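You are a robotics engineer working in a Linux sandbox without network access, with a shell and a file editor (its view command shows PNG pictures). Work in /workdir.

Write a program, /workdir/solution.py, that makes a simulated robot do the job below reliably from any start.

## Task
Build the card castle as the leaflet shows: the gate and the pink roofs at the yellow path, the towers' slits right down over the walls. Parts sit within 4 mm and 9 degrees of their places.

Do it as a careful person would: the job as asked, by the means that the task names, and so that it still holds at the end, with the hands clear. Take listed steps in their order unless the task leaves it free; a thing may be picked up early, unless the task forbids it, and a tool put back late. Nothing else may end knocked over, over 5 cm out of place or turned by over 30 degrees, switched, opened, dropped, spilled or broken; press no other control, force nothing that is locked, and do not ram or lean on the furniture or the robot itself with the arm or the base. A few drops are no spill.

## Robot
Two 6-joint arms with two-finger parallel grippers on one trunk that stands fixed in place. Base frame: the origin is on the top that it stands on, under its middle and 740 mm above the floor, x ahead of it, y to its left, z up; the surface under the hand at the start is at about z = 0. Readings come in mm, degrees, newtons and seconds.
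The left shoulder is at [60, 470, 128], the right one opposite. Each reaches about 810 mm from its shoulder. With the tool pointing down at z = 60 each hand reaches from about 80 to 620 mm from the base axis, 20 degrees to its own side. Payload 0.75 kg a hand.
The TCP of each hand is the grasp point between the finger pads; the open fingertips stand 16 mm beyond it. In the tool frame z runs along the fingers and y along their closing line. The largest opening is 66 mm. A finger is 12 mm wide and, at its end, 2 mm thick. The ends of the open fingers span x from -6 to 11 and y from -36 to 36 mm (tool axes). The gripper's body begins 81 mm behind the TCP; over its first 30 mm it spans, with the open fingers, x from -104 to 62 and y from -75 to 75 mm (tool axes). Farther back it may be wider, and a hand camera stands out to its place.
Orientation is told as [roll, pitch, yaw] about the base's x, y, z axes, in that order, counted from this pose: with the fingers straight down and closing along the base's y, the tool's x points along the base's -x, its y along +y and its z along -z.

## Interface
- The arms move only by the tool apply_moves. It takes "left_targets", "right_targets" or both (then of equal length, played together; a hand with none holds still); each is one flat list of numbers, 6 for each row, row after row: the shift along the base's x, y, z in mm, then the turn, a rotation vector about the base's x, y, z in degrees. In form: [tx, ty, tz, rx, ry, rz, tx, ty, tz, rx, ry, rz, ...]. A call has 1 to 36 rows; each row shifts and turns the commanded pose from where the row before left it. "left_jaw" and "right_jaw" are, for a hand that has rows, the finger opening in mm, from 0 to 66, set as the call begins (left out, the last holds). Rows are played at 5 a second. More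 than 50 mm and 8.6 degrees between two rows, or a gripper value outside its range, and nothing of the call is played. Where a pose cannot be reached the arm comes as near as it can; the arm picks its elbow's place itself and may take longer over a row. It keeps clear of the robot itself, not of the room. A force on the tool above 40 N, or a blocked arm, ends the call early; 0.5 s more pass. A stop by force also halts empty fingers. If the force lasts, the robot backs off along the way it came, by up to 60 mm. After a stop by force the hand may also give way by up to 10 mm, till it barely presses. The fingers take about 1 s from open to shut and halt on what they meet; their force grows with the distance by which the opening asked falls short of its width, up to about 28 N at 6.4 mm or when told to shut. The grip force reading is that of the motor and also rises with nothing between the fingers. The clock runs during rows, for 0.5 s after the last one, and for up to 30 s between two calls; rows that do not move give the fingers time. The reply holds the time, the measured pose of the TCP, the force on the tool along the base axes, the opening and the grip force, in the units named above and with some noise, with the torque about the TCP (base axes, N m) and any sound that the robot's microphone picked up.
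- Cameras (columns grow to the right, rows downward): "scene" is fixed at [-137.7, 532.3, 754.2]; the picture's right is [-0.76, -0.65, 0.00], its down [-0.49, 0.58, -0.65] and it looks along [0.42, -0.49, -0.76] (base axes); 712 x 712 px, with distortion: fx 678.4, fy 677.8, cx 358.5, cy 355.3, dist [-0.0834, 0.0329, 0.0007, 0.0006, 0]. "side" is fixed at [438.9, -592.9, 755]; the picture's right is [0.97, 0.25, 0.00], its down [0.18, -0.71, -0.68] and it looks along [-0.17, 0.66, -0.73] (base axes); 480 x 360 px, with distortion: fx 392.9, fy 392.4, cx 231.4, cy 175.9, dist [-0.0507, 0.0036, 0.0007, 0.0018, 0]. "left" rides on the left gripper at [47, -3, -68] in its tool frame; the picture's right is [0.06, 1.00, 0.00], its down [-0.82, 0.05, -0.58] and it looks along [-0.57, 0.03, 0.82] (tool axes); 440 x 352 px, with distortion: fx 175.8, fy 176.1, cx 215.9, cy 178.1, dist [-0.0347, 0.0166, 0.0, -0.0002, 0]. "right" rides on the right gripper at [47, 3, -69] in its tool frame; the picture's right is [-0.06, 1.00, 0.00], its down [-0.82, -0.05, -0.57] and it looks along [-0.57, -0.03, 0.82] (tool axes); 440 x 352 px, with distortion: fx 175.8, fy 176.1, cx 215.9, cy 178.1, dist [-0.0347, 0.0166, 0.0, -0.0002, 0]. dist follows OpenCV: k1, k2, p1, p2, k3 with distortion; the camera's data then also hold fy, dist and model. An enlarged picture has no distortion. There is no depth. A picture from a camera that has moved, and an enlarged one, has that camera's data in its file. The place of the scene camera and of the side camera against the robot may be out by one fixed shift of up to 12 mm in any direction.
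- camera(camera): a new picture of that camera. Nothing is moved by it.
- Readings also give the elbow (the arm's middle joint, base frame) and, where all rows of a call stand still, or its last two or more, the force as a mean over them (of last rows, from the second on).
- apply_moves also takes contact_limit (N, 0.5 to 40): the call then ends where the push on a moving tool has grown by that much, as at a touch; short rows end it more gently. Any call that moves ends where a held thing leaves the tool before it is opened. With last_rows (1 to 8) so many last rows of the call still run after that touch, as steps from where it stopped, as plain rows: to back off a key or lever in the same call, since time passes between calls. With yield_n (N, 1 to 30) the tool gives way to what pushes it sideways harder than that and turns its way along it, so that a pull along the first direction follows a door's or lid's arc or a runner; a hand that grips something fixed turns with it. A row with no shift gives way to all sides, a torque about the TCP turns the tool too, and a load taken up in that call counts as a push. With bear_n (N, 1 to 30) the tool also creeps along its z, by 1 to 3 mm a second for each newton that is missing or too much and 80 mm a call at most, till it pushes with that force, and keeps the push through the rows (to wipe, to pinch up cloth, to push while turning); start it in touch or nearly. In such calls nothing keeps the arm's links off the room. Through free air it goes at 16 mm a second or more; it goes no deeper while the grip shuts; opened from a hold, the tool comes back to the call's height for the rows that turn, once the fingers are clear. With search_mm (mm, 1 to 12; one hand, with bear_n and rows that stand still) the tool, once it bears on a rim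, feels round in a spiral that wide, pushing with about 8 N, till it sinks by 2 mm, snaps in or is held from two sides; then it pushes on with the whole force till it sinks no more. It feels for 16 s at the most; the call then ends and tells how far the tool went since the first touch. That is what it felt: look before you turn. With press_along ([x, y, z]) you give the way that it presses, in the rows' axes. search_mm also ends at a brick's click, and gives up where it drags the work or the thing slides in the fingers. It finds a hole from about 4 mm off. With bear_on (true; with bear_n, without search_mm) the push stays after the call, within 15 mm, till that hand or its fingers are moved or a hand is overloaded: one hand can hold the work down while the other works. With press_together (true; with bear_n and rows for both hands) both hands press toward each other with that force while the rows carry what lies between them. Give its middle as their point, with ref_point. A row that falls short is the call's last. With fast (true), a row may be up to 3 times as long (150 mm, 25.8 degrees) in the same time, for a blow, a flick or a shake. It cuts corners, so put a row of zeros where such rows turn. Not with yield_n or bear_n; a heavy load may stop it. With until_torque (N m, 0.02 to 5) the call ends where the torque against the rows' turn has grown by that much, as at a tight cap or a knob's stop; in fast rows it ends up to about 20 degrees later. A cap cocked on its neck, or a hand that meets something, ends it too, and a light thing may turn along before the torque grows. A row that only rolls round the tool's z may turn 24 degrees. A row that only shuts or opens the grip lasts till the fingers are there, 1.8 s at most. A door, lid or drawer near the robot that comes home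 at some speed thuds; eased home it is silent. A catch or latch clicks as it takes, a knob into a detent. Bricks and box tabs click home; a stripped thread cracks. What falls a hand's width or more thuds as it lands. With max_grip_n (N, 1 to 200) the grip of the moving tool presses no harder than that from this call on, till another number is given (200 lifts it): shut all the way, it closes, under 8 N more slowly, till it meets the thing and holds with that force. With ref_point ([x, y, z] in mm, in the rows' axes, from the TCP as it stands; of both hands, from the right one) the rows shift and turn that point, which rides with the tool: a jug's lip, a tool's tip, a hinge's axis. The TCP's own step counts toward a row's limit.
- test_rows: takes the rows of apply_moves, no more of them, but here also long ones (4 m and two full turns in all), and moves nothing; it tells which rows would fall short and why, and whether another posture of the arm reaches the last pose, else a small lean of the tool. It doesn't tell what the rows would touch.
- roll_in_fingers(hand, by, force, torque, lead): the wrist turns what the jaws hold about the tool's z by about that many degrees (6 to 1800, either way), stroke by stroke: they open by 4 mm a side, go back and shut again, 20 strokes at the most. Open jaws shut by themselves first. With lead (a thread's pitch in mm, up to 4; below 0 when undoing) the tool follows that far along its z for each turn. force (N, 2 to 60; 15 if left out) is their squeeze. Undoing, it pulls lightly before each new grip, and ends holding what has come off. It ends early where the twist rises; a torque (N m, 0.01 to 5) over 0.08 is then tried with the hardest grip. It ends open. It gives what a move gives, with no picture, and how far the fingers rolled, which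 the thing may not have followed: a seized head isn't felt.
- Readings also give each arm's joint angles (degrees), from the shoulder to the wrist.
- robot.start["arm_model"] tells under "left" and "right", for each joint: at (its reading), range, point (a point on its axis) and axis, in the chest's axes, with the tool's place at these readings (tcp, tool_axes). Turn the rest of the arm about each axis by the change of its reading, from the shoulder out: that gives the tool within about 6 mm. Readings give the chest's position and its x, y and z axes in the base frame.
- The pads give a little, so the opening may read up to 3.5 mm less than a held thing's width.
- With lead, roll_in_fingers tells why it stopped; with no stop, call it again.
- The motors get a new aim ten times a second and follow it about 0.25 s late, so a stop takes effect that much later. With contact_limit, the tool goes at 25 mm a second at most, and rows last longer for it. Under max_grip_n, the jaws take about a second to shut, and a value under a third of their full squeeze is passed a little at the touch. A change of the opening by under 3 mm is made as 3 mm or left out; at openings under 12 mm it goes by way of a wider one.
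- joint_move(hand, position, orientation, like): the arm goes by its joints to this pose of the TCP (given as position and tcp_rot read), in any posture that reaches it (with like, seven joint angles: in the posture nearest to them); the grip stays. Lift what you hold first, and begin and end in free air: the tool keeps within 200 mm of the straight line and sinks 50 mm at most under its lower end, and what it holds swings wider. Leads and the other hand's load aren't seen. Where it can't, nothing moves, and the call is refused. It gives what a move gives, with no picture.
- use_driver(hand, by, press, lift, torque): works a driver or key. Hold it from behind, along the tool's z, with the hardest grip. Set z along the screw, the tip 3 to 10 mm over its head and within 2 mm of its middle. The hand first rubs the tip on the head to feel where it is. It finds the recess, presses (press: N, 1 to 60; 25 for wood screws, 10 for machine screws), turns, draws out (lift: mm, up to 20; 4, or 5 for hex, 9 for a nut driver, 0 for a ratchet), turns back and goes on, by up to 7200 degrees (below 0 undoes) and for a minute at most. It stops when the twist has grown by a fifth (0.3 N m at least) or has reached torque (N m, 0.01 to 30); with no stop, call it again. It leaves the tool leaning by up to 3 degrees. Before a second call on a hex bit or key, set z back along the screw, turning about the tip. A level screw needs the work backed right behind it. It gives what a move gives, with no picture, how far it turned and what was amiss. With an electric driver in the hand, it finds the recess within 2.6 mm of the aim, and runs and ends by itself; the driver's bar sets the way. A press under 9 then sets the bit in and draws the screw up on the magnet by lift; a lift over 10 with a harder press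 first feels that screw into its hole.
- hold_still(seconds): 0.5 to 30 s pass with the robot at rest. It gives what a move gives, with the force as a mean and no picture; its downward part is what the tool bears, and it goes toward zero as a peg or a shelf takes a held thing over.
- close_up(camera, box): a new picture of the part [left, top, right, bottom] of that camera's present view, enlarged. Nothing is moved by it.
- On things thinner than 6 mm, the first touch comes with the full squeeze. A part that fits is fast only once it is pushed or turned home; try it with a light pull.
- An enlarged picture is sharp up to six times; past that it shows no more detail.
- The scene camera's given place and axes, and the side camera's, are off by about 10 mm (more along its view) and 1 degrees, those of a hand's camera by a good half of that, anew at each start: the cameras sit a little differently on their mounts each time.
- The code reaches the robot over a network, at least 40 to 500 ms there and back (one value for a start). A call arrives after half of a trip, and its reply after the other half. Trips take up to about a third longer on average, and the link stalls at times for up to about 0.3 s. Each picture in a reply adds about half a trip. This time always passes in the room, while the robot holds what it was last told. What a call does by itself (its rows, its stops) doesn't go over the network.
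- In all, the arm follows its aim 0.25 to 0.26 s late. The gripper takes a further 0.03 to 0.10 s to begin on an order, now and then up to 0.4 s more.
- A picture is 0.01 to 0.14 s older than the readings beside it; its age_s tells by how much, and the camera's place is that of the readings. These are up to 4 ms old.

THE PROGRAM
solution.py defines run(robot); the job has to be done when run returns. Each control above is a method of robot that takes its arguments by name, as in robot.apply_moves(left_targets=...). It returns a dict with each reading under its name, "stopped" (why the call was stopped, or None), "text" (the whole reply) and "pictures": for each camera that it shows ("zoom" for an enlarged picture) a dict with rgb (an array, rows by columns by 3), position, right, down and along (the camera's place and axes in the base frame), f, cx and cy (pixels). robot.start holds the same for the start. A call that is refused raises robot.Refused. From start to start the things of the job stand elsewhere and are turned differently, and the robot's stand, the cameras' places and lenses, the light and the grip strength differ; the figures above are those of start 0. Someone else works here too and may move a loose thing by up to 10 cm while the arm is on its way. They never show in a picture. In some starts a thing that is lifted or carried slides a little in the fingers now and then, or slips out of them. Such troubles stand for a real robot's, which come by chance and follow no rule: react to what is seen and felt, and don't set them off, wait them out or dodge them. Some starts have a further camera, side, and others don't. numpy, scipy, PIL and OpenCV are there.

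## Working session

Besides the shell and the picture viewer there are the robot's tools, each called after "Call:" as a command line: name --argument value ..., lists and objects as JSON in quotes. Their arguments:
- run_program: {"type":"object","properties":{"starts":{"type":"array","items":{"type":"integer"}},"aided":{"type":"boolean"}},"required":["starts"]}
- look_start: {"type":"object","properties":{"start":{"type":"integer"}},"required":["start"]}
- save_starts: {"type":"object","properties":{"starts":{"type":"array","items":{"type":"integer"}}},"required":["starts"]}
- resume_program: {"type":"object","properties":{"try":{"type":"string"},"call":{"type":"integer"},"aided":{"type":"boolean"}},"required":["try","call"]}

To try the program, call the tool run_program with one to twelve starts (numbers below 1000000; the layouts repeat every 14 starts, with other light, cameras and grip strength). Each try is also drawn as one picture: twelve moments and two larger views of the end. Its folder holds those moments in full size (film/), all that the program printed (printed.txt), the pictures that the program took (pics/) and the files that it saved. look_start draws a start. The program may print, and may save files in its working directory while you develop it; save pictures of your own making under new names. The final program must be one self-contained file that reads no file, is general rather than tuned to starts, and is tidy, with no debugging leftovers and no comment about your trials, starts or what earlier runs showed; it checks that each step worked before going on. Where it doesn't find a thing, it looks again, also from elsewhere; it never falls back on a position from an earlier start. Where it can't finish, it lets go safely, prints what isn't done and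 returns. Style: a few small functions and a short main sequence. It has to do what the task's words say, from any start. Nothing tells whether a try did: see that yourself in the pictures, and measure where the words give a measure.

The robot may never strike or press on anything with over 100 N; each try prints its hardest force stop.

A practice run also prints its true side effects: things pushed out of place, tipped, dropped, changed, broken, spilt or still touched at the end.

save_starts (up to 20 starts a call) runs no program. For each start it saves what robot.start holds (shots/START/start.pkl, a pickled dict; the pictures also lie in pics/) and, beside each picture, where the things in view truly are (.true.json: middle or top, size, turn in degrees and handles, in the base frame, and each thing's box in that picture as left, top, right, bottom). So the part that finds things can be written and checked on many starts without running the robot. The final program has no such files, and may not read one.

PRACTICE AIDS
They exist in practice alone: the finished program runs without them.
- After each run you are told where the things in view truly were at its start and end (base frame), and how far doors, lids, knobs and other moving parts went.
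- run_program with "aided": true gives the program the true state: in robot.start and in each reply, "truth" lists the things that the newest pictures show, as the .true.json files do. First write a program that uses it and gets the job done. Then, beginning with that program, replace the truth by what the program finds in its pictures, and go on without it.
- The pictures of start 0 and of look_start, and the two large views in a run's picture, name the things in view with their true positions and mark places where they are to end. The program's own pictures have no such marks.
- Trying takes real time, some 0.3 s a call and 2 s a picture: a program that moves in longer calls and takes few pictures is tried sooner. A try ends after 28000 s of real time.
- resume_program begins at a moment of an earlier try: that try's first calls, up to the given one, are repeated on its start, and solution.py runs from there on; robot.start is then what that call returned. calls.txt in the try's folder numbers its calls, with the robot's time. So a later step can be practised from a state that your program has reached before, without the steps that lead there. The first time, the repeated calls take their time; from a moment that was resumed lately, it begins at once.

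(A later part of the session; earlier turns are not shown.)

```bash
cd /workdir; cat src/f_see.py src/g_act.py
```

```text
# ---------------------------------------------------------------- finding everything on the table

class Votes:
    """For points in the room over the table, how well all pictures agree that a kind of part is there."""

    CELL, LOW, SHAPE = 6.0, np.array([-138.0, -498, -6]), np.array([108, 167, 31])

    def __init__(self, views):
        cells = (grid(*map(np.arange, self.SHAPE)) * self.CELL + self.LOW).astype(np.float32)
        channels = [kind.paints for kind in KINDS] + [("table",)]
        sums = np.zeros((len(cells), len(channels) + 2), np.float32)
        for view in views:
            like = {paint: likeness(view.colour, paint) for paint in PAINTS}
            *layers, ground, solid = (np.max([like[paint] for paint in paints], axis=0) for paints in
                                      channels + [("table", "wood", "green"), ("white", "lilac", "hole")])
            layers += [cv2.erode(ground * (1 - solid), np.ones((2, 2))), np.ones_like(ground)]
            ahead = np.flatnonzero(unit(cells - np.float32(view.eye)) @ np.float32(view.pose[:3, 2]) > 0.5)
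            column, row = np.clip(view.project(cells[ahead]).round().astype(int), 0, view.size - 1).T
            sums[ahead] += (np.dstack(layers) * view.arm.clear[..., None])[row, column]
        *shares, empty = (sums[:, :-1] / (sums[:, -1:] + 1)).T.reshape(-1, *self.SHAPE)
        self.shares = {kind: share * np.exp(-6 * empty) for kind, share in zip(KINDS, shares)}
        self.cells, self.bare = cells.reshape(*self.SHAPE, 3), shares[-1][..., 1]

    def at(self, kind, points):
        index = np.moveaxis((points - self.LOW) / self.CELL, -1, 0)
        return map_coordinates(self.shares[kind], index, order=1, mode="nearest")

    def erase(self, kind, pose, margin):
        """Take back the votes in and round a part."""
        near = np.linalg.norm(self.cells - pose[:3, 3], axis=-1) < 120
        self.shares[kind][near] *= outside(kind.hull, apply(inv(pose), self.cells[near])) > margin

    def scattered(self, kind, upright, rng, count=4000):
        """Random poses, standing or fallen, whose middles lie where the votes stand out."""
        share, (x, _, z) = self.shares[kind].astype(float), np.moveaxis(self.cells, -1, 0)
        salience = np.clip(gaussian_filter(share, 1.2) - gaussian_filter(share, 5), 1e-6, None) ** 2
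        salience *= (np.abs(x - 175) < 250) & (np.abs(z - 7 - kind.top / 2) < 7 if upright else z < 110)
        tilts = rng.choice([0] if upright else [20, 45, 70, 90, 90, 90, 120], count)
        poses = np.tile(np.eye(4), (count, 1, 1))
        poses[:, :3, :3] = spin(2, rng.uniform(0, 360, count)) @ spin(1, tilts) @ spin(2, rng.uniform(0, 360, count))
        poses[:, :3, 3] = rng.choice(self.cells.reshape(-1, 3), count, p=salience.ravel() / salience.sum())
        return poses @ frame(at=-kind.top / 2 * Z)

    def search(self, kind, probes, poses, freedom, rng):
        """By random steps from some poses, the one at which a shape stands out best."""
        inner, outer, outward = probes
        middle = inner.mean(0)
        for size in np.geomspace(1, 0.15, 12):
            within, without = (poses[:, None, :3, 3] + points @ np.swapaxes(poses[:, :3, :3], 1, 2)
                               for points in (inner, outer))
            open_air = poses[:, 2, :3] @ outward.T > -0.4
            merits = ((self.at(kind, within) * (within[..., 2] > -2)).mean(1)
                      - (self.at(kind, without) * open_air).sum(1) / open_air.sum(1))
            order = np.argsort(-merits)[:400]
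            middles = within[order].mean(1)
            betters = np.triu(np.linalg.norm(middles[:, None] - middles, axis=2) < 40).sum(0)
            best = poses[order[betters < 4][:20]]
            poses = np.tile(best, (16, 1, 1))
            steps = rng.normal(0, size, (len(poses), 6)) * freedom * (np.arange(len(poses)) >= len(best))[:, None]
            poses[:, :3, 3] += poses[:, :3, :3] @ middle + steps[:, :3]
            poses[:, :3, :3] = Rotation.from_rotvec(steps[:, 3:], degrees=True).as_matrix() @ poses[:, :3, :3]
            poses[:, :3, 3] -= poses[:, :3, :3] @ middle
        return best[0], merits.max()


def probes_of(kind, rng, count=130):
    """Points just inside a part, points a little way outside it, and the outward direction at those."""
    points = rng.uniform(kind.cloud.min(0) - 12, kind.cloud.max(0) + 12, (8000, 3))
    height = outside(kind.hull, points)
    inner, outer = points[np.abs(height + 3) < 3.5][:count], points[np.abs(height - 8) < 3][:count]
    return inner, outer, kind.hull[(outer @ kind.hull[:, :3].T + kind.hull[:, 3]).argmax(1), :3]


def views_of(views, point, count=6):
    """The nearest views that show a point."""
    showing = [view for view in views if (point - view.eye) @ view.pose[:3, 2] > 0
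               and view.sample(view.project(point + 25 * np.r_[np.eye(3), -np.eye(3)]), view.arm.clear).mean() > 0.8]
    return sorted(showing, key=lambda view: np.linalg.norm(point - view.eye))[:count]


def find_leaflet(table, votes, views, rng):
    """Note where the leaflet stands, as a thing to keep clear of, and take back the votes for its white."""
    inner = grid([16, 30], np.arange(-200, 201, 20), [12])
    outer = np.r_[grid([-8], np.arange(-200, 201, 20), [12]), grid(np.arange(16, 40, 4), [-226, 226], [12, 18])]
    poses = np.array([frame(turn * Z) @ frame(at=[far, aside, 0]) for turn, far, aside in
                      grid(np.r_[-28:29:4, 152:209:4], np.arange(50, 480, 10), np.arange(-200, 201, 25))])
    pose, merit = votes.search(TOWER, (inner, outer, 0 * outer), poses, [5, 15, 0, 0, 0, 2], rng)
    fit = fit_model(views_of(views, pose[:3, 3], 12), LEAFLET, pose, [6, 10, 1, 0.5, 0.5, 2], reaches=(10, 6, 4))
    log("leaflet", merit, apply(pose, [96, 0, 0])[:2], heading(pose[:, 0]), apply(fit.pose, [96, 0, 0])[:2], heading(fit.pose[:, 0]), fit.share)
    if merit > 0.4 and fit.share > 0.2:
        table.leaflet = fit.pose


def confirm(table, views, kind, pose, upright):
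    """Fit a part to the pictures from a rough pose, trying the poses in which it would look much the same."""
    views, scenery = views_of(views, apply(pose, kind.top / 2 * Z)), table.scenery()
    doubt = np.array([10, 10, 10, 15, 15, 15]) * ([1, 1, 0.3, 0.1, 0.1, 1] if upright and kind is WALL else 1)
    fit = fit_model(views, kind.solids, pose, doubt, scenery, (10, 6, 4))
    for _ in range(1 + (kind is WALL) if fit.share > 0.25 else 0):
        fits = [fit_model(views, kind.solids, fit.pose @ change, doubt / 2, scenery, (4,))
                for change in kind.lookalikes if not upright or change[2, 2] > 0]
        fit = max(fits, key=lambda fit: fit.count * fit.share)
    return fit_model(views, kind.solids, fit.pose, doubt, scenery, (6, 4, 3))


def overlaps(table, part):
    """Whether a part would reach into the table top, the base or another part."""
    points = apply(part.pose, part.kind.coarse)
    hulls = [(other.kind.hull, other.pose) for other in table.parts if other is not part] + [(BASE[0].planes, table.base)]
    return (points[:, 2].min() < -7 or any((outside(hull, apply(inv(pose), points)) < -5).mean() > 0.03 for hull, pose in hulls)
            or any(other.kind is part.kind and np.linalg.norm(other.middle - part.middle) < 15 for other in table.parts))


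def find_parts(table, votes, views, rng):
    """Search the votes for the parts that the table lacks: standing ones first, then those that lie anyhow."""
    for kind in KINDS:
        share = votes.shares[kind] * (outside(BASE[0].planes, apply(inv(table.base), votes.cells)) > 4)
        if table.leaflet is not None:
            share *= outside(LEAFLET[0].planes[:1], apply(inv(table.leaflet), votes.cells)) > votes.cells[..., 2] / 5
        for upright in (True, False):
            votes.shares[kind], misses = share.copy(), 0
            for part in table.of_kind(kind):
                votes.erase(kind, part.pose, 15)
            while len(table.of_kind(kind)) < kind.number and misses < (3 if upright else 6):
                freedom = [6, 6, 0, 0, 0, 10] if upright else [6, 6, 6, 10, 10, 10]
                pose, merit = votes.search(kind, probes_of(kind, rng), votes.scattered(kind, upright, rng), freedom, rng)
                fit = confirm(table, views, kind, pose, upright)
                part = Part(kind, fit.pose)
                good = fit.share > 0.5 and fit.count > 60 and not overlaps(table, part)
                log("  found" if good else "  not", kind.name, part.middle.round(), round(part.tilt), merit, fit.share, fit.count)
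                votes.erase(kind, fit.pose if good else pose, 15 if good else 0)
                if good:
                    table.parts.append(part)
                else:
                    misses += 1


# ---------------------------------------------------------------- taking a part and putting it down

class Trouble(Exception):
    """Something isn't as planned, so the table has to be looked at afresh."""


def carried(arm, part, held):
    """Balls that cover the hand and the part in it."""
    return np.r_[hand_balls(arm.opening), np.insert(apply(held, part.kind.coarse), 3, 3.0, axis=1)]


def travel(table, arm, goal, part=None, held=None, **options):
    """Move the hand, with the part that it holds, to the goal by a free way."""
    balls = carried(arm, part, held) if part else hand_balls(arm.opening)
    route = plan_route(arm, goal, table.obstacles(part), balls)
    if route is None:
        raise Trouble("no free way")
    arm.follow(route, **options)


def park(table, arm):
    """Take the open hand out of the other's way, to where its camera sees the castle from a corner."""
    turn = -125 * arm.side
    goal = pointing([350, 280 * arm.side, 270], turn, -30 * spin(2, turn) @ Y)
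    if np.linalg.norm(gap(arm.pose, goal)[:3]) > 30:
        travel(table, arm, goal, jaw=66)


def refit(table, views, part, doubt, guesses=None, reaches=(14, 8, 4, 3)):
    """Correct a part's pose from pictures, starting from the best of some guesses; whether it was seen."""
    scenery = table.scenery(but=part)
    fits = [fit_model(views, part.kind.solids, guess, doubt, scenery, reaches)
            for guess in ([part.pose] if guesses is None else guesses)]
    fit = max(fits, key=lambda fit: fit.count)
    log("refit", part.name, gap(part.pose, fit.pose), fit.share, [int(f.count) for f in fits][:3], *[shot(view, part.kind.solids, fit.pose, scenery) for view in views])
    seen = fit.share > 0.5 and fit.count > 30
    if seen:
        part.pose = fit.pose
    return seen


def refit_base(table, view, doubt=(3, 3, 1.5, 0.3, 0.3, 1)):
    """Correct the poses of the base and of all that is built on it; whether it was seen."""
    fit = fit_model([view], BASE, table.base, doubt, table.scenery(base=False), (10, 5, 3))
    log("base", gap(table.base, fit.pose), fit.share, fit.count, shot(view, BASE, fit.pose, table.scenery(base=False)))
    seen = fit.share > 0.5 and fit.count > 40
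    if seen:
        for part in table.parts:
            if part.place is not None:
                part.pose = fit.pose @ inv(table.base) @ part.pose
        table.base = fit.pose
    return seen


def refit_built(table, views, part):
    """Correct the pose of a part in the castle, where a wall may lean either way; whether it was seen there."""
    seat = table.base @ PLACES[part.place]
    guesses = seat @ LEANS if part.kind is WALL else [seat]
    return refit(table, views, part, [1, 1, 1, 1.5, 1.5, 1.5], guesses, (5, 3))


def inspect(table, arms):
    """Look at the castle with both parked hands and see how its parts stand."""
    views, bases = [], []
    for arm in arms:
        park(table, arm)
    for arm in arms:
        view = arm.look(apply(table.base, 50 * Z), 280)
        if refit_base(table, view, (6, 6, 4, 1, 1, 1.5)):
            views.append(view)
            bases.append(table.base)
    for view, base in zip(views, bases):
        view.move(table.base @ inv(base))
    for part in table.parts:
        if part.place is not None:
            refit_built(table, views, part)
            log("   built", part.name, part.place, gap(PLACES[part.place], inv(table.base) @ part.pose), truth_of(part))


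def settle(arm, held, goal, within):
    """Correct the hand's pose till the point that it carries rests at the goal."""
    for _ in range(8):
        miss = gap(arm.pose @ held, goal)
        if np.hypot(*miss[:2]) < within and abs(miss[2]) < 2 * within:
            return
        arm.glide(goal @ inv(held), 3)


def lower(arm, start, goal):
    """Lower the hand in short steps; whether it got there without being held up."""
    way, lags = gap(start, goal), [0.0]
    count = int(-way[2] / 3) + 1
    for share in [*np.arange(1, count + 1) / count, 1, 1]:
        aim = nudged(start, way * share)
        arm.glide(aim, 1.5)
        lags.append(-gap(arm.pose, aim)[2])
        if min(lags[-2:]) > 3.5 or gap(arm.pose, goal)[2] > -0.8:
            break
    return lags[-1] < 3


def pick(table, move):
    """Take the part and lift it; its pose in the hand."""
    arm, part, grasp, kind = move.arm, move.part, move.grasp, move.part.kind
    travel(table, arm, shifted(part.pose @ grasp, 55 * Z), jaw=kind.gape)
    for height in (55, 12):
        if height < 50:
            arm.glide(shifted(part.pose @ grasp, height * Z), 8)
            settle(arm, inv(grasp), shifted(part.pose, height * Z), 1.5)
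        if not refit(table, [arm.look(part.middle, 140)], part, [5, 5, 3, 2, 2, 4]):
            raise Trouble("a part isn't where it was")
    if not lower(arm, shifted(part.pose @ grasp, 12 * Z), part.pose @ grasp):
        raise Trouble("the fingers met something")
    arm.set_jaw(0, rows=8, max_grip_n=kind.force)
    log("gripped", arm.opening, arm.grip, gap(arm.pose, part.pose @ grasp))
    held, part.place = inv(arm.pose) @ part.pose, None
    arm.glide(shifted(arm.pose, 18 * Z), 3)
    arm.glide(shifted(arm.pose, 30 * Z), 8)
    return in_hand(table, arm, part, held)


def watch(table, arm, part, held):
    """An enlarged picture of the held part's lower end and what is round it."""
    view = arm.look(apply(arm.pose @ held, 0.3 * part.kind.top * Z), 150)
    part.pose = arm.pose @ held
    return view


def in_hand(table, arm, part, held):
    """See how the part sits in the fingers, where it may have swung or slid; its pose in the hand."""
    if abs(arm.opening - part.kind.width + 1) > 5:
        raise Trouble("the part isn't in the fingers")
    view = watch(table, arm, part, held)
    if not refit(table, [view], part, [3, 3, 3, 4, 4, 4]):
        pivot = frame(at=[3.5, 0, 13])
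        guesses = [shifted(arm.pose @ pivot @ frame(swing * Y) @ inv(pivot) @ held, -slide * Z)
                   for swing in range(-24, 25, 6) for slide in (0, 6, 12)]
        if not refit(table, [view], part, [3, 3, 3, 4, 4, 4], guesses):
            raise Trouble("the part has slipped")
    return inv(arm.pose) @ part.pose


def entry_offset(table, place):
    """By how much the tops of the parts that a place's part meets are off their places, in the base's axes."""
    offset = np.zeros(3)
    for part in table.supports(place):
        pose, seat = inv(table.base) @ part.pose, PLACES[part.place]
        if part.kind is WALL:
            top = apply(PLACES[place], WALL_SHOULDER * Z)
            offset += pose[:3, 1] * ((pose[:3, 3] - top) @ pose[:3, 1]) * [1, 1, 0]
        else:
            offset += apply(pose, TOWER_TOP * Z) - apply(seat, TOWER_TOP * Z)
    return offset


def insert(table, arm, part, held, seat, offset):
    """Lower the held part into its seat, looking after each step; whether it went in."""
    for number, (height, share) in enumerate(part.kind.way_in):
        for push in range(3):
            aim = table.base @ shifted(seat, height * Z + share * offset)
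            arm.glide(aim @ inv(held), 1.5 if number else 4)
            if number == 0:
                settle(arm, held, aim, 0.8)
            view = watch(table, arm, part, held)
            refit_base(table, view)
            seen = refit(table, [view], part, [2, 2, 2, 3, 3, 3])
            miss = gap(part.pose, table.base @ shifted(seat, height * Z + share * offset))
            log("  insert", height, miss, arm.opening)
            if not seen or np.hypot(*miss[3:5]) > 4.5 or (push == 2 and miss[2] < -3):
                return False
            if miss[2] > (-3 if height else -1.2):
                break
    return True


def let_go(arm, kind):
    arm.set_jaw(kind.gape, rows=4)
    arm.glide(shifted(arm.pose, 15 * Z), 3)
    arm.glide(shifted(arm.pose, 35 * Z), 10)


def put(table, move, held, place):
    """Carry the part to its place in the castle and put it in."""
    arm, part, kind, seat = move.arm, move.part, move.part.kind, inv(table.base) @ move.goal
    for attempt in range(5):
        offset = entry_offset(table, place)
        log("offset", offset)
        travel(table, arm, table.base @ shifted(seat, (kind.entry + 15) * Z + offset) @ inv(held), part, held)
        held = in_hand(table, arm, part, held)
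        if not refit_base(table, arm.look()):
            raise Trouble("the base isn't where it was")
        view = arm.look(apply(table.base @ seat, kind.entry * Z), 110)
        for support in table.supports(place):
            refit(table, [view], support, [1, 1, 1, 1, 1, 1], reaches=(8, 4, 3))
        offset = entry_offset(table, place)
        log("offset", offset)
        if insert(table, arm, part, held, seat, offset):
            break
        arm.glide(shifted(arm.pose, (kind.entry + 15 - gap(table.base @ seat, arm.pose @ held)[2]) * Z), 3)
        held = in_hand(table, arm, part, held)
    let_go(arm, kind)
    part.place = place
```

```bash
cd /workdir; for f in hdr x1 x4 x5 env det d2 cal p1 lay st; do echo "#### $f"; cat dev/$f.py; done
```

```text
#### hdr


import pickle, time as _time
np.set_printoptions(suppress=True, precision=2, linewidth=200)
_LOG = open("log.txt", "w")
_T0 = _time.time()
REC, START = [], []


def log(*a):
    print("%5.0f" % (_time.time() - _T0), *[round(float(x), 2) if isinstance(x, (float, np.floating)) else x for x in a], file=_LOG, flush=True)


class Spy:
    def __init__(s, robot):
        s.robot, s.start, s.Refused, s.truth = robot, robot.start, robot.Refused, robot.start.get("truth")
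        START.append(dict(robot.start)); SPY.append(s)

    def __getattr__(s, name):
        def call(**kw):
            r = getattr(s.robot, name)(**kw)
            s.truth = r.get("truth") or s.truth
            REC.append((name, kw, r))
            return r
        return call


def dump(**kw):
    pickle.dump(dict(rec=REC, start=START[0], **kw), open("log.pkl", "wb"))


SHOTS, SPY = [], []


def shot(view, solids, pose, others=()):
    names = {id(k.solids): n for n, k in dict(WALL=WALL, TOWER=TOWER, BLUE=BLUE, PINK=PINK).items()}
    names[id(BASE)] = "BASE"
    SHOTS.append(dict(pic=view.picture, pose=view.pose, hand=view.hand[0][1], opening=view.arm.opening, cast=view.arm.cast.copy(), items=[(names[id(solids)], pose)],
                      others=[(names[id(s)], T) for s, T in others if id(s) in names], truth=SPY[0].truth))
    return "#%d" % (len(SHOTS) - 1)


def truth_of(part):
    T = [t for t in SPY[0].truth or [] if part.name.split()[0] in t["name"] and ("roof" in t["name"]) == ("roof" in part.name) and "board" not in t["name"]]
    if T:
        t = min(T, key=lambda t: np.linalg.norm(t["centre"] - part.middle))
        return t["centre"], t["yaw"], t["tilt"]
#### x1


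SURVEY = [([210, 400, 300], -90, (0, 0)), ([210, 290, 300], -90, (10, 0)), ([200, 300, 260], -180, (0, 0)), ([200, 150, 260], -180, (0, 0)),
          ([170, 0, 190], -180, (0, 25)), ([190, -20, 180], -90, (-25, 0)), ([210, 170, 290], -90, (10, 0)), ([140, 20, 180], 0, (0, 30)), ([190, -10, 180], 30, (-15, 10))]


def jump(arm, T):
    arm.follow([joint_angles(arm.side, T)] * 2)


def setup(robot):
    arms = [Arm(robot, n) for n in ("left", "right")]
    for arm in arms:
        p = arm.pose[:3, 3]
        arm.glide(shifted(arm.pose, [min(p[0], 330) - p[0], 0, max(0, 280 - p[2]) * (abs(p[1]) > 200)]), 40)
        jump(arm, pointing([280, 450 * arm.side, 300]))
    views = []
    for arm in arms:
        s = arm.side
        for k, (p, turn, lean) in enumerate(SURVEY):
            jump(arm, pointing(np.multiply(p, [1, s, 1]), s * turn, (s * lean[0], lean[1], 0)))
            if k == 0:
                calibrate_camera(arm)
            views.append(arm.look())
        jump(arm, pointing([280, 450 * arm.side, 300]))
    base = calibrate_arms(arms, views)
    log("base", base[:3, 3], heading(base[:, 0]))
    return arms, views, base


#### x4


def aided_table(robot, base):
    import json
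    tb = Table(); tb.base = base
    things = {}
    for _, _, r in [(0, 0, robot.start)] + REC:
        for t in r.get("truth") or []:
            things[t["name"], tuple(np.round(np.array(t["centre"]) / 20))] = t
    t = [t for t in things.values() if t["name"] == "castle base"][0]
    fix = base @ inv(frame(t["yaw"] * Z, [*t["centre"][:2], 0]))
    for t in things.values():
        n, c = t["name"], np.array(t["centre"])
        K = {"castle wall": WALL, "gate wall": WALL, "slit tower": TOWER, "blue tower roof": BLUE, "pink tower roof": PINK}.get(n)
        if "leaflet" in n and "castle" in n:
            tb.fixed.append(apply(frame(at=[c[0] - 96, c[1], 0]), skin(LEAFLET, 8)))
        if K:
            tb.parts.append(Part(K, fix @ frame(t["yaw"] * Z, c - K.top / 2 * Z), n[0] == "g"))
    return tb


def run(robot):
    robot = Spy(robot)
    try:
        arms, views, base = setup(robot)
        tb = aided_table(robot, base)
        log([(p.name, p.middle.round()) for p in tb.parts])
        for p in tb.parts:
            if p.kind is TOWER:
                fits = [fit_model(views, TOWER.solids, p.pose @ frame(a * Z), [4, 4, 2, 1, 1, 20], tb.scenery(but=p), (4, 3)) for a in range(0, 360, 45)]
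                log([(round(heading(f.pose[:, 0]) - heading(p.pose[:, 0])) % 360, f.count) for f in fits])
                p.pose = max(fits, key=lambda f: f.count).pose
        for K, gate, idx in ((WALL, True, [0]), (WALL, False, [1, 2, 3]), (TOWER, False, [4, 5, 6, 7]), (BLUE, False, [10, 11]), (PINK, False, [8, 9])):
            while idx:
                P = tb.base @ PLACES
                parts = [p for p in tb.parts if p.kind is K and p.gate == gate and p.place is None]
                M = {(p, i): plan_move(tb, arms, p, P[i] @ K.alike) for p in parts for i in idx}
                c = lambda k: M[k].cost if M[k] else 50
                perm = min(itertools.permutations(idx, len(parts)), key=lambda q: sum(c(k) for k in zip(parts, q)))
                k = min(zip(parts, perm), key=c); m = M[k]; idx.remove(k[1])
                log("== move", m.part.name, k[1], m.arm.name, m.cost, np.degrees(np.arctan2(m.grasp[2, 0], -m.grasp[2, 2])), len(REC))
                park(tb, arms[m.arm is arms[0]])
                put(tb, m, pick(tb, m), k[1]); inspect(tb, arms)
        for arm in arms:
            park(tb, arm)
    except Exception:
        import traceback; log(traceback.format_exc())
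    dump(shots=SHOTS)
#### x5


def stance(side, at, turn, lean):
    return pointing(np.multiply(at, [1, side, 1]), side * turn, lean * spin(2, side * turn) @ Y)


COVER = [([330, 420, 290], -140, -5), ([340, 260, 290], -175, -10), ([330, 90, 290], -160, 0), ([350, 280, 270], -125, -30), ([330, 130, 290], -60, 0),
         ([250, 330, 300], -20, -5), ([200, 150, 300], 0, -10), ([220, 130, 280], 65, -10), ([160, 210, 290], 90, -5), ([150, 260, 280], -140, -15)]


def run(robot):
    robot = Spy(robot)
    try:
        arms, views, base = setup(robot)
        for arm in arms:
            for at, turn, lean in COVER:
                T = stance(arm.side, at, turn, lean)
                log(arm.leeway(T))
                try:
                    jump(arm, T)
                except Stopped as e:
                    log("stopped", e, REC[-1][2]["text"][:300])
                views.append(arm.look())
            jump(arm, pointing([280, 450 * arm.side, 300]))
        for v in views:
            shot(v, BASE, base)
    except Exception:
        import traceback; log(traceback.format_exc())
    dump(shots=SHOTS, base=base, calib=[(a.offsets, a.mount) for a in arms])
#### env
import sys,glob,pickle,time
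sys.path.insert(0,'/workdir/dev')
for f in sorted(glob.glob('/workdir/src/*.py')): exec(compile(open(f).read(),f,'exec'))
import plot as PL
np.set_printoptions(suppress=True,precision=2,linewidth=190)
def log(*a): print(*[round(float(x),2) if isinstance(x,(float,np.floating)) else x for x in a])
def note(*a,**k): pass
def load(run): return pickle.load(open((glob.glob(f'/workdir/runs/{run}/log.pkl')+glob.glob(f'/workdir/runs/{run}*/log.pkl'))[0],'rb'))
class Replay:
    class Refused(Exception): pass
    def __init__(s,d,start): s.rec,s.k,s.start=d['rec'],0,start
    def __getattr__(s,name):
        def call(**kw):
            n,_,r=s.rec[s.k]; s.k+=1; assert n==name,(n,name,s.k); return r
        return call
def draw(view,rgb,items,scale=2,others=(),col=(255,0,0),im=None):
    if im is None: im=cv2.resize(rgb,None,fx=scale,fy=scale,interpolation=cv2.INTER_CUBIC)
    for solids,pose in items:
        P,out,i,o=outline(view,solids,pose,others)
        if len(P):
            for u in (view.project(apply(pose,P))+.5)*scale-.5: cv2.circle(im,(int(round(u[0]*16)),int(round(u[1]*16))),12,col,-1,cv2.LINE_AA,4)
    return im
#### det
exec(open('/workdir/dev/shots.py').read().split("if __name__")[0])
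import json,os
KN={'castle wall':WALL,'gate wall':WALL,'slit tower':TOWER,'blue tower roof':BLUE,'pink tower roof':PINK}
class FakeArm:
    def __init__(s,side): s.side=side; s.cast=np.zeros(2)
def survey(run):
    f=f'/tmp/sv_{run}.pkl'
    if not os.path.exists(f):
        d=load(run); th={}
        for _,_,r in [(0,0,d['start'])]+d['rec']:
            for t in r.get('truth') or []: th[t['name'],tuple(np.round(np.array(t['centre'])/20))]=t
        pickle.dump(dict(shots=d['shots'],base=d['base'],truth=list(th.values())),open(f,'wb'))
    d=pickle.load(open(f,'rb')); arms=FakeArm(1),FakeArm(-1); V=[]
    for k,s in enumerate(d['shots']):
        v=shot_view(s); v.arm=arms[(k//9 if k<18 else (k-18)//10)]; v.opening=s['opening']; V.append(v)
    return arms,V,d['base'],d['truth']
STARTS=[0,1,2,4,5,7,8,10,11,12,13,20]
#### d2
exec(open('/workdir/dev/det.py').read())
from multiprocessing import Pool
def clear(arms,V):
    for a in arms:
        W=[v for v in V if v.arm is a]
        m=np.pad((np.percentile([v.colour[1:-1,1:-1,0] for v in W],85,axis=0)>4.55).astype(np.float32),1)
        a.clear=cv2.erode(m,np.ones((7,7)))
LOG=[]
def log(*a): LOG.append(a)
def getvotes(s,V):
    f=f'/tmp/vo_{s}.pkl'
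    if os.path.exists(f):
        vo=Votes.__new__(Votes); sh,vo.cells,vo.bare=pickle.load(open(f,'rb')); vo.shares=dict(zip(KINDS,sh))
    else:
        vo=Votes(V); pickle.dump(([vo.shares[k] for k in KINDS],vo.cells,vo.bare),open(f,'wb'))
    return vo
def one(s):
    arms,V,base,T=survey(f'017_start{s}'); clear(arms,V); t0=time.time()
    vo=getvotes(s,V); o=f"{s} votes {time.time()-t0:.0f}"
    tb=Table(); tb.base=base; rng=np.random.default_rng(0); del LOG[:]
    t=[t for t in T if t['name']=='castle base'][0]; fix=inv(base@inv(frame(t['yaw']*Z,[*t['centre'][:2],0])))
    find_leaflet(tb,vo,V,rng); t=[t for t in T if t['name']=='castle leaflet'][0]; l=LOG[-1]
    o+=f" leaf m{l[1]:.2f} {(l[2]-t['centre'][:2]).round()} {wrap(l[3]-t['yaw']-90):.0f} -> {(l[4]-t['centre'][:2]).round()} {wrap(l[5]-t['yaw']-90):.0f} {l[6]:.2f}\n"
    t0=time.time(); find_parts(tb,vo,V,rng)
    for l in LOG[1:]:
        TT=[t for t in T if t['name'] in KN and KN[t['name']].name==l[1]]; m=apply(fix,l[2]); t=min(TT,key=lambda t:np.linalg.norm(t['centre']-m)); e=np.linalg.norm(t['centre']-m)
        o+=(' ' if 'found' in l[0] else ' NO')+f"{l[1][0]}{l[4]:.2f}/{l[5]:.2f}"+(f"[{e:.0f},{l[3]-t['tilt']:.0f}]" if e<15 else "(%d,%d,%d)"%tuple(m))
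    o+=f" n={len(tb.parts)} {time.time()-t0:.0f}s"
    pickle.dump([(p.kind.name,p.pose) for p in tb.parts],open(f'/tmp/tb_{s}.pkl','wb'))
    return o
if __name__=='__main__':
    with Pool(2) as P: print(*P.map(one,eval(sys.argv[1])),sep='\n')
#### cal
exec(open('/workdir/dev/shots.py').read().split("if __name__")[0])
from multiprocessing import Pool
def one(run):
    d=load(run); R=Replay(d,d['start']); out=[]
    global log
    log=lambda *a: out.append(' '.join(str(x) for x in a))
    exec(open('/workdir/dev/x1.py').read(),globals()); exec(open('/workdir/dev/x5.py').read(),globals())
    R.Refused=Replay.Refused
    arms=[Arm(R,n) for n in('left','right')]; V=[]; k=R.k
    while R.k<len(R.rec):
        n,kw,r=R.rec[R.k]
        if n=='apply_moves':
            a=arms['right_targets' in kw]
            if kw.get(a.name+'_jaw')==24: R.k+=2; a.note(R.apply_moves()); calibrate_camera(a)
            else: a.note(R.apply_moves())
        else: V.append(arms[kw['camera']=='right'].look())
    for a in arms: balance_colours(a,[v for v in V if v.arm is a])
    t0=time.time(); base=calibrate_arms(arms,V); th={}
    for _,_,r in [(0,0,d['start'])]+d['rec']:
        for t in r.get('truth') or []: th[t['name'],tuple(np.round(np.array(t['centre'])/20))]=t
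    tb=[t for t in th.values() if t['name']=='castle base'][0]
    S=[dict(pic=v.picture,pose=v.pose,hand=v.hand[0][1],opening=v.arm.opening,cast=v.arm.cast) for v in V]
    pickle.dump(dict(shots=S,base=base,truth=list(th.values())),open(f'/tmp/sv_{run}.pkl','wb'))
    return f"{run} {out[-1][:18]} {base[:2,3]-tb['centre'][:2]} {wrap(heading(base[:,0])-tb['yaw']):.1f} t={time.time()-t0:.0f} "+' '.join(o.split(']')[1][:5] for o in out[:-1])+' bad %d'%sum(float(x)>4 for x in out[-1].split('[')[2].strip(']').split())
if __name__=='__main__':
    with Pool(2) as P:
        for o in P.map(one,[f'017_start{s}' for s in [0,1,2,4,5,7,8,10,11,12,13,20]]): print(o)
#### p1
exec(open('/workdir/dev/env.py').read()); import lay
def world(s):
    tb=Table(); st=pickle.load(open(f'shots/{s}/start.pkl','rb'))
    class R: start=st
    arms=[Arm(R,n) for n in('left','right')]
    for t in lay.things(s):
        n,c=t['name'],np.array(t['centre']); K={'castle wall':WALL,'gate wall':WALL,'slit tower':TOWER,'blue tower roof':BLUE,'pink tower roof':PINK}.get(n)
        if n=='castle base': tb.base=frame(t['yaw']*Z,c*[1,1,0])
        if 'leaflet' in n: tb.fixed.append(apply(frame(at=[c[0]-96,c[1],0]),skin(LEAFLET,8)))
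        if K and t['tilt']<30: tb.parts.append(Part(K,frame(t['yaw']*Z,c-K.top/2*Z),n[0]=='g'))
    return tb,arms
for s in range(14):
    tb,arms=world(s); P=tb.base@PLACES; out=[]; t0=time.time()
    for K,gate,idx in((WALL,True,[0]),(WALL,False,[1,2,3]),(TOWER,False,[4,5,6,7]),(BLUE,False,[10,11]),(PINK,False,[8,9])):
        idx=list(idx)
        while True:
            parts=[p for p in tb.parts if p.kind is K and p.gate==gate and p.place is None]
            if not parts: break
            M={(p,i):plan_move(tb,arms,p,P[i]@K.alike) for p in parts for i in idx}
            c=lambda k:M[k].cost if M[k] else 50
            perm=min(itertools.permutations(idx,len(parts)),key=lambda q:sum(c(k) for k in zip(parts,q)))
            k=min(zip(parts,perm),key=c); m=M[k]
            out.append(f"{k[1]}:{m.arm.name[0]}{m.cost:.1f}/{np.degrees(np.arctan2(m.grasp[2,0],-m.grasp[2,2])):.0f}" if m else f"{k[1]}:NONE")
            k[0].pose,k[0].place=P[k[1]],k[1]; idx.remove(k[1])
    print(s,' '.join(out),round(time.time()-t0,1))
#### lay
import json,glob,sys
def things(s):
    th={}
    for f in glob.glob(f'/workdir/shots/{s}/pics/*.true.json'):
        for t in json.load(open(f))['things']:
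            th[(t['name'],tuple(t['centre']))]=t
    return [th[k] for k in sorted(th)]
if __name__=='__main__':
  ab={'blue tower roof':'B','pink tower roof':'P','castle base':'BASE','castle wall':'w','gate wall':'g','slit tower':'T','tower board':'TB','wall board':'WB'}
  for s in range(14):
    o=[]
    for t in things(s):
        n=ab.get(t['name'],t['name'][:4]); c=t['centre']
        o.append(f"{n}({c[0]:.0f},{c[1]:.0f}"+(f",y{t['yaw']:.0f}" if n in('BASE','g','WB','TB') else '')+(f",t{t['tilt']:.0f}" if t['tilt']>2 else '')+')')
    print(s,' '.join(o))
#### st
exec(open('/workdir/dev/det.py').read())
from multiprocessing import Pool
def true_table(V,base,T):
    tb=Table(); tb.base=base; t=[t for t in T if t['name']=='castle base'][0]; fix=base@inv(frame(t['yaw']*Z,[*t['centre'][:2],0]))
    for t in T:
        K=KN.get(t['name'])
        if K and t['tilt']<2: tb.parts.append(Part(K,fix@frame(t['yaw']*Z,np.array(t['centre'])-K.top/2*Z),t['name'][0]=='g'))
    return tb
def one(s):
    arms,V,base,T=survey(f'017_start{s}'); tb=true_table(V,base,T); out={}; errs=[]
    for p in tb.parts:
        W=[v for v in V if v.holds(v.project(p.middle),30) and v.project(p.middle)[1]<140]
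        f=max([fit_model(W,p.kind.solids,p.pose@frame(a*Z),[6,6,4,1,1,3],tb.scenery(but=p),(4,3)) for a in((0,90,180,270) if p.kind is TOWER else (0,))],key=lambda f:f.count)
        errs.append((p.kind.name[0],len(W),round(f.share,2),np.linalg.norm(gap(p.pose,f.pose)[:3]).round(),round(gap(p.pose,f.pose)[5]))); p.pose=f.pose
        for v in W:
            g=fit_model([v],p.kind.solids,p.pose,[2,2,2,1,1,1],tb.scenery(but=p),(4,3))
            if g.share<.6 or g.count<25: continue
            px=np.unique(v.project(apply(g.pose,p.kind.coarse)).round(),axis=0); px=px[v.holds(px)&(px[:,1]<150)]
            if not len(px): continue
            pa=[cast_rays([(p.kind.solids,g.pose)]+tb.scenery(but=p),v.eye,v.rays(px+o)) for o in([0,0],[1.5,0],[-1.5,0],[0,1.5],[0,-1.5])]
            ok=np.all([q[1]==pa[0][1] for q in pa],0)&(pa[0][0]>=0)&(pa[0][0]<len(p.kind.solids))
            for k in set(pa[0][1][ok]): out.setdefault(NAMES[k],[]).append(v.sample(px[ok&(pa[0][1]==k)]))
    return {k:np.concatenate(x) for k,x in out.items()},errs
if __name__=='__main__':
    with Pool(2) as P: R=P.map(one,STARTS)
    pickle.dump(R,open('/tmp/st.pkl','wb'))
    for s,(o,e) in zip(STARTS,R): print(s,' '.join('%s%d:%.1f/%d/%d'%x for x in e))
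    for k in R[0][0]:
        C=np.concatenate([o[k] for o,e in R if k in o]); print(k,len(C),*[np.percentile(C[:,i],[3,25,50,75,97]) for i in range(3)],np.percentile(likeness(C,k),[10,25,50]))
```

View /workdir/start0/pics/000_scene.png

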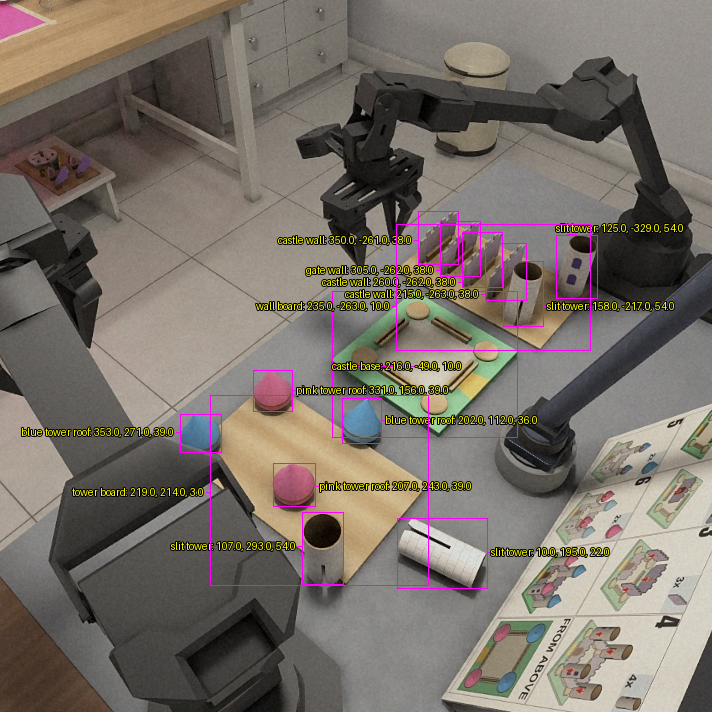

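```bash
cd /workdir; python3 dev/lay.py; cat dev/shots.py dev/plot.py; ls runs; ls /tmp/sv_* /tmp/vo_* | head -30; cat shots/1/pics/*scene*.true.json | head -c 2500
```

```text
0 B(202,112,t13) B(353,271) BASE(216,-49,y-91) w(215,-263) w(260,-262) w(350,-261) g(305,-262,y91) P(207,243) P(331,156) T(10,195,t90) T(107,293) T(125,-329) T(158,-217) TB(219,214,y92) WB(235,-263,y91)
1 B(28,-286) B(133,-218) BASE(210,-4,y-92) cast(443,-105) w(10,200) w(100,200) w(145,200) coin(330,-695) g(55,200,y-90) P(44,-201) P(153,-305) T(239,270) T(257,141) T(307,-313,t58) T(309,-152,t90) TB(125,-260,y-101)
2 B(25,-323) B(129,-187) BASE(160,-30,y-90) cast(438,-56) w(-4,220) w(85,212) w(130,208) coin(330,-695) g(40,216,y-95) P(7,-214) P(135,-324) T(138,78,t75) T(211,-174) T(211,283) T(318,-292,t90) TB(110,-258,y-89)
3 B(26,-288) B(152,-215) BASE(201,-26,y-92) cast(443,-65) w(-1,220) w(89,216) w(134,214) coin(330,-695) g(44,218,y-93) P(36,-179) P(142,-301) T(201,281) T(209,144) T(248,-195) T(273,-325) TB(147,-258,y-97)
4 B(2,-288) B(125,-120,t21) BASE(182,39,y-89) w(-10,262) w(80,255) w(125,252) coin(330,-645) g(35,258,y-94) P(3,-152) P(117,-260) T(160,359,t9) T(186,-257) T(232,218) T(244,-189) TB(122,-217,y-96)
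5 B(-8,-290) B(125,-167) BASE(166,21,y-87) cast(470,-90) w(10,251) w(99,259) w(144,263) coin(330,-645) g(54,255,y-85) P(13,-168) P(136,-308,t17) T(189,336) T(195,246) T(217,-368,t90) T(320,-85,t90) TB(125,-210,y-90)
6 B(16,-285,t17) B(153,-163) BASE(166,26,y-90) w(29,265) w(119,264) w(164,264) coin(330,-645) g(74,264,y-90) P(20,-148) P(140,-248) T(209,192) T(217,312) T(256,-259) T(258,-146) TB(147,-205,y-98) WB(144,264,y-90)
7 B(171,227) B(284,319) BASE(192,28,y79) w(155,-200) w(200,-200) w(290,-200) g(245,-200,y90) P(178,326) P(299,231) T(-42,274,t90) T(37,-135) T(43,233) T(101,-330) TB(173,270,y88) WB(175,-200,y90)
8 B(-17,-288,t17) B(143,-200) BASE(169,-32,y-93) w(32,182) w(122,187) w(167,189) coin(330,-695) g(77,184,y-87) P(6,-196) P(166,-272) T(216,168) T(235,-191) T(236,327) T(248,-318) TB(137,-263,y-93) WB(147,188,y-87)
9 B(-17,-263,t18) B(150,-190) BASE(181,2,y-93) w(42,208) w(132,213) w(177,215) coin(330,-645) g(87,210,y-87) P(21,-141) P(136,-275) T(198,372) T(213,-270) T(265,186) T(275,-210) TB(143,-232,y-99) WB(157,214,y-87)
10 B(14,-282) B(148,-222) BASE(184,-7,y-91) cast(461,-93) w(42,218) w(132,211) w(177,208) g(87,215,y-94) P(0,-174,t20) P(145,-345) T(217,152) T(224,-122,t78) T(226,-305) T(236,273) TB(144,-264,y-95) WB(157,210,y-94)
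11 B(2,-330) B(105,-212) BASE(173,-42,y85) w(-7,201) w(83,202) w(128,202) coin(330,-695) g(38,201,y-90) P(7,-256) P(104,-298) T(168,-290) T(190,285) T(204,160) T(212,-204) TB(104,-255,y-91) WB(108,202,y-90)
12 B(4,-257) B(125,-167) BASE(160,20,y-90) cast(432,4) w(6,235) w(95,243) w(140,247) coin(330,-645) g(51,239,y-85) P(44,-112,t17) P(125,-253) T(198,-82,t75) T(227,173) T(228,409,t90) T(251,-370,t90) TB(125,-210,y-90)
13 B(3,-309) B(134,-193) BASE(184,-36,y-91) cast(509,-66) w(11,210) w(101,206) w(146,204) coin(330,-695) g(56,208,y-92) P(22,-195) P(134,-275) T(212,-214) T(219,276) T(255,-325) T(360,99,t90) TB(135,-256,y-88)
exec(open('/workdir/dev/env.py').read())
def sol(n): return BASE if n=='BASE' else globals()[n].solids
def shot_view(s):
    v=View(s['pic'],s['pose'],s['cast']); v.hand=[(finger_model(s['opening'],.8),s['hand'])]; return v
if __name__=='__main__' and sys.argv[0].endswith('shots.py'):
    d=load(sys.argv[1]); S=d['shots']
    sel=range(len(S)) if len(sys.argv)<3 else eval(sys.argv[2])
    sc=float(sys.argv[3]) if len(sys.argv)>3 else 1.2
    ims=[]
    for k in sel:
        s=S[k]; v=shot_view(s)
        im=draw(v,s['pic']['rgb'],[(sol(n),T) for n,T in s['items']],sc,[(sol(n),T) for n,T in s['others']]); cv2.putText(im,f"{k}",(5,15),0,.5,(255,255,0),1); ims.append(im)
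    PL.grid(ims,int(sys.argv[4]) if len(sys.argv)>4 else 3,'/tmp/a.png')
import numpy as np, cv2
def plot(series,size=(420,300),title='',lines=True):
    im=np.full((size[1],size[0],3),255,np.uint8)
    xs=np.concatenate([np.array(s[0],float) for s in series]); ys=np.concatenate([np.array(s[1],float) for s in series])
    x0,x1,y0,y1=xs.min(),xs.max()+1e-9,ys.min(),ys.max()+1e-9
    f=lambda x,y:(int(45+(x-x0)/(x1-x0)*(size[0]-55)),int(size[1]-25-(y-y0)/(y1-y0)*(size[1]-45)))
    for t in np.linspace(0,1,5):
        cv2.line(im,f(x0,y0+t*(y1-y0)),f(x1,y0+t*(y1-y0)),(225,225,225)); cv2.line(im,f(x0+t*(x1-x0),y0),f(x0+t*(x1-x0),y1),(225,225,225))
        cv2.putText(im,'%.2f'%(y0+t*(y1-y0)),(0,f(x0,y0+t*(y1-y0))[1]+4),0,.36,(0,0,0)); cv2.putText(im,'%.2f'%(x0+t*(x1-x0)),(f(x0+t*(x1-x0),y0)[0]-22,size[1]-8),0,.36,(0,0,0))
    cols=[(200,0,0),(0,0,220),(0,150,0),(200,0,200),(0,150,200),(0,0,0)]
    for k,s in enumerate(series):
        pts=[f(x,y) for x,y in zip(s[0],s[1])]
        for a in pts: cv2.circle(im,a,2,cols[k%6],-1)
        if lines:
            for a,b in zip(pts,pts[1:]): cv2.line(im,a,b,cols[k%6],1,cv2.LINE_AA)
    cv2.putText(im,title,(50,13),0,.45,(0,0,0))
    return im
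def grid(ims,cols,out):
    h=max(i.shape[0] for i in ims); w=max(i.shape[1] for i in ims)
    m=np.zeros((h*((len(ims)+cols-1)//cols),w*cols,3),np.uint8)
    for k,i in enumerate(ims): m[k//cols*h:k//cols*h+i.shape[0],k%cols*w:k%cols*w+i.shape[1]]=i
    cv2.imwrite(out,m[...,::-1])
002_start1
003_start3
004_start0
004_start3
004_start6
005_start3
006_start3
007_start3
008_start3
009_start0
009_start1
009_start10
009_start12
009_start2
009_start4
010_start3
011_start3
012_start3
013_start3
014_start6
014_start9
015_start6
015_start9
016_start6
016_start9
017_start0
017_start1
017_start10
017_start11
017_start12
017_start13
017_start2
017_start20
017_start4
017_start5
017_start7
017_start8
/tmp/sv_017_start0.pkl
/tmp/sv_017_start1.pkl
/tmp/sv_017_start10.pkl
/tmp/sv_017_start11.pkl
/tmp/sv_017_start12.pkl
/tmp/sv_017_start13.pkl
/tmp/sv_017_start2.pkl
/tmp/sv_017_start20.pkl
/tmp/sv_017_start4.pkl
/tmp/sv_017_start5.pkl
/tmp/sv_017_start7.pkl
/tmp/sv_017_start8.pkl
/tmp/vo_0.pkl
/tmp/vo_1.pkl
/tmp/vo_10.pkl
/tmp/vo_11.pkl
/tmp/vo_12.pkl
/tmp/vo_13.pkl
/tmp/vo_2.pkl
/tmp/vo_20.pkl
/tmp/vo_4.pkl
/tmp/vo_5.pkl
/tmp/vo_7.pkl
/tmp/vo_8.pkl
{"time_s": 0.0, "things": [{"name": "castle base", "centre": [210.0, -4.0, 10.0], "size": [200.0, 200.0, 20.0], "yaw": -92.0, "tilt": 0, "foot_top_z": [0.0, 20.0], "box": [236, 329, 431, 467]}, {"name": "gate wall", "centre": [55.0, 200.0, 38.0], "size": [106.0, 3.0, 64.0], "yaw": -90.0, "tilt": 0, "foot_top_z": [6.0, 70.0], "box": [119, 359, 182, 415]}, {"name": "slit tower", "centre": [239.0, 270.0, 54.0], "size": [44.0, 44.0, 95.0], "yaw": -45.0, "tilt": 0, "foot_top_z": [6.0, 101.0], "box": [178, 261, 214, 327]}, {"name": "pink tower roof", "centre": [44.0, -201.0, 39.0], "size": [52.0, 52.0, 65.0], "yaw": 79.0, "tilt": 0, "foot_top_z":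 [6.0, 71.0], "box": [376, 495, 421, 543]}, {"name": "castle wall", "centre": [100.0, 200.0, 38.0], "size": [106.0, 3.0, 64.0], "yaw": -90.0, "tilt": 0, "foot_top_z": [6.0, 70.0], "box": [141, 341, 182, 383]}, {"name": "slit tower", "centre": [257.0, 141.0, 54.0], "size": [44.0, 44.0, 95.0], "yaw": 93.0, "tilt": 0, "foot_top_z": [6.0, 101.0], "box": [253, 281, 287, 349]}, {"name": "pink tower roof", "centre": [153.0, -305.0, 39.0], "size": [52.0, 52.0, 65.0], "yaw": -18.0, "tilt": 0, "foot_top_z": [6.0, 71.0], "box": [494, 470, 538, 517]}, {"name": "castle wall", "centre": [145.0, 200.0, 38.0], "size": [106.0, 3.0, 64.0], "yaw": -90.0, "tilt": 0, "foot_top_z": [6.0, 70.0], "box": [192, 334, 223, 379]}, {"name": "slit tower", "centre": [309.0, -152.0, 22.0], "size": [44.0, 44.0, 95.0], "yaw": 158.0, "tilt": 90, "foot_top_z": [-7.0, 51.0], "box": [427, 349, 494, 413]}, {"name": "blue tower roof", "centre": [28.0, -286.0, 39.0], "size": [52.0, 52.0, 65.0], "yaw": 79.0, "tilt": 0, "foot_top_z": [6.0, 71.0], "box": [432, 536, 480, 586]}, {"name": "castle wall", "centre": [10.0, 200.0, 38.0], "size": [106.0, 3.0, 64.0], "yaw": -90.0, "tilt": 0, "foot_top_z": [6.0, 70.0], "box": [95, 378, 161, 435]}, {"name": "slit tower", "centre": [307.0, -313.0, 44.0], "size": [44.0, 44.0, 95.0], "yaw": -93.0, "tilt": 58, "foot_top_z": [-1.0, 88.0], "box": [538, 373, 600, 452]}, {"name": "blue tower roof", "centre": [133.0, -218.0, 39.0], "size": [52.0, 52.0, 65.0], "yaw": 79.0, "tilt": 0, "foot_top_z": [6.0, 71.0], "box": [424, 453, 467, 499]}, {"name": "coin chute", "centre": [330.0, -695.0, 46.0], "size": [284.0, 48.0, 92.0], "yaw": 180.0, "tilt": 0, "foot_top_z": [0.0, 92.0]}, {"name": "tower board", "centre": [125.0, -260.0, 3.0], "size": [170.0, 280.0, 6.0], "yaw": -101.0, "tilt": 0, "foot_top_z":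 [0.0, 6.0], "box": [344, 415, 589, 624
```

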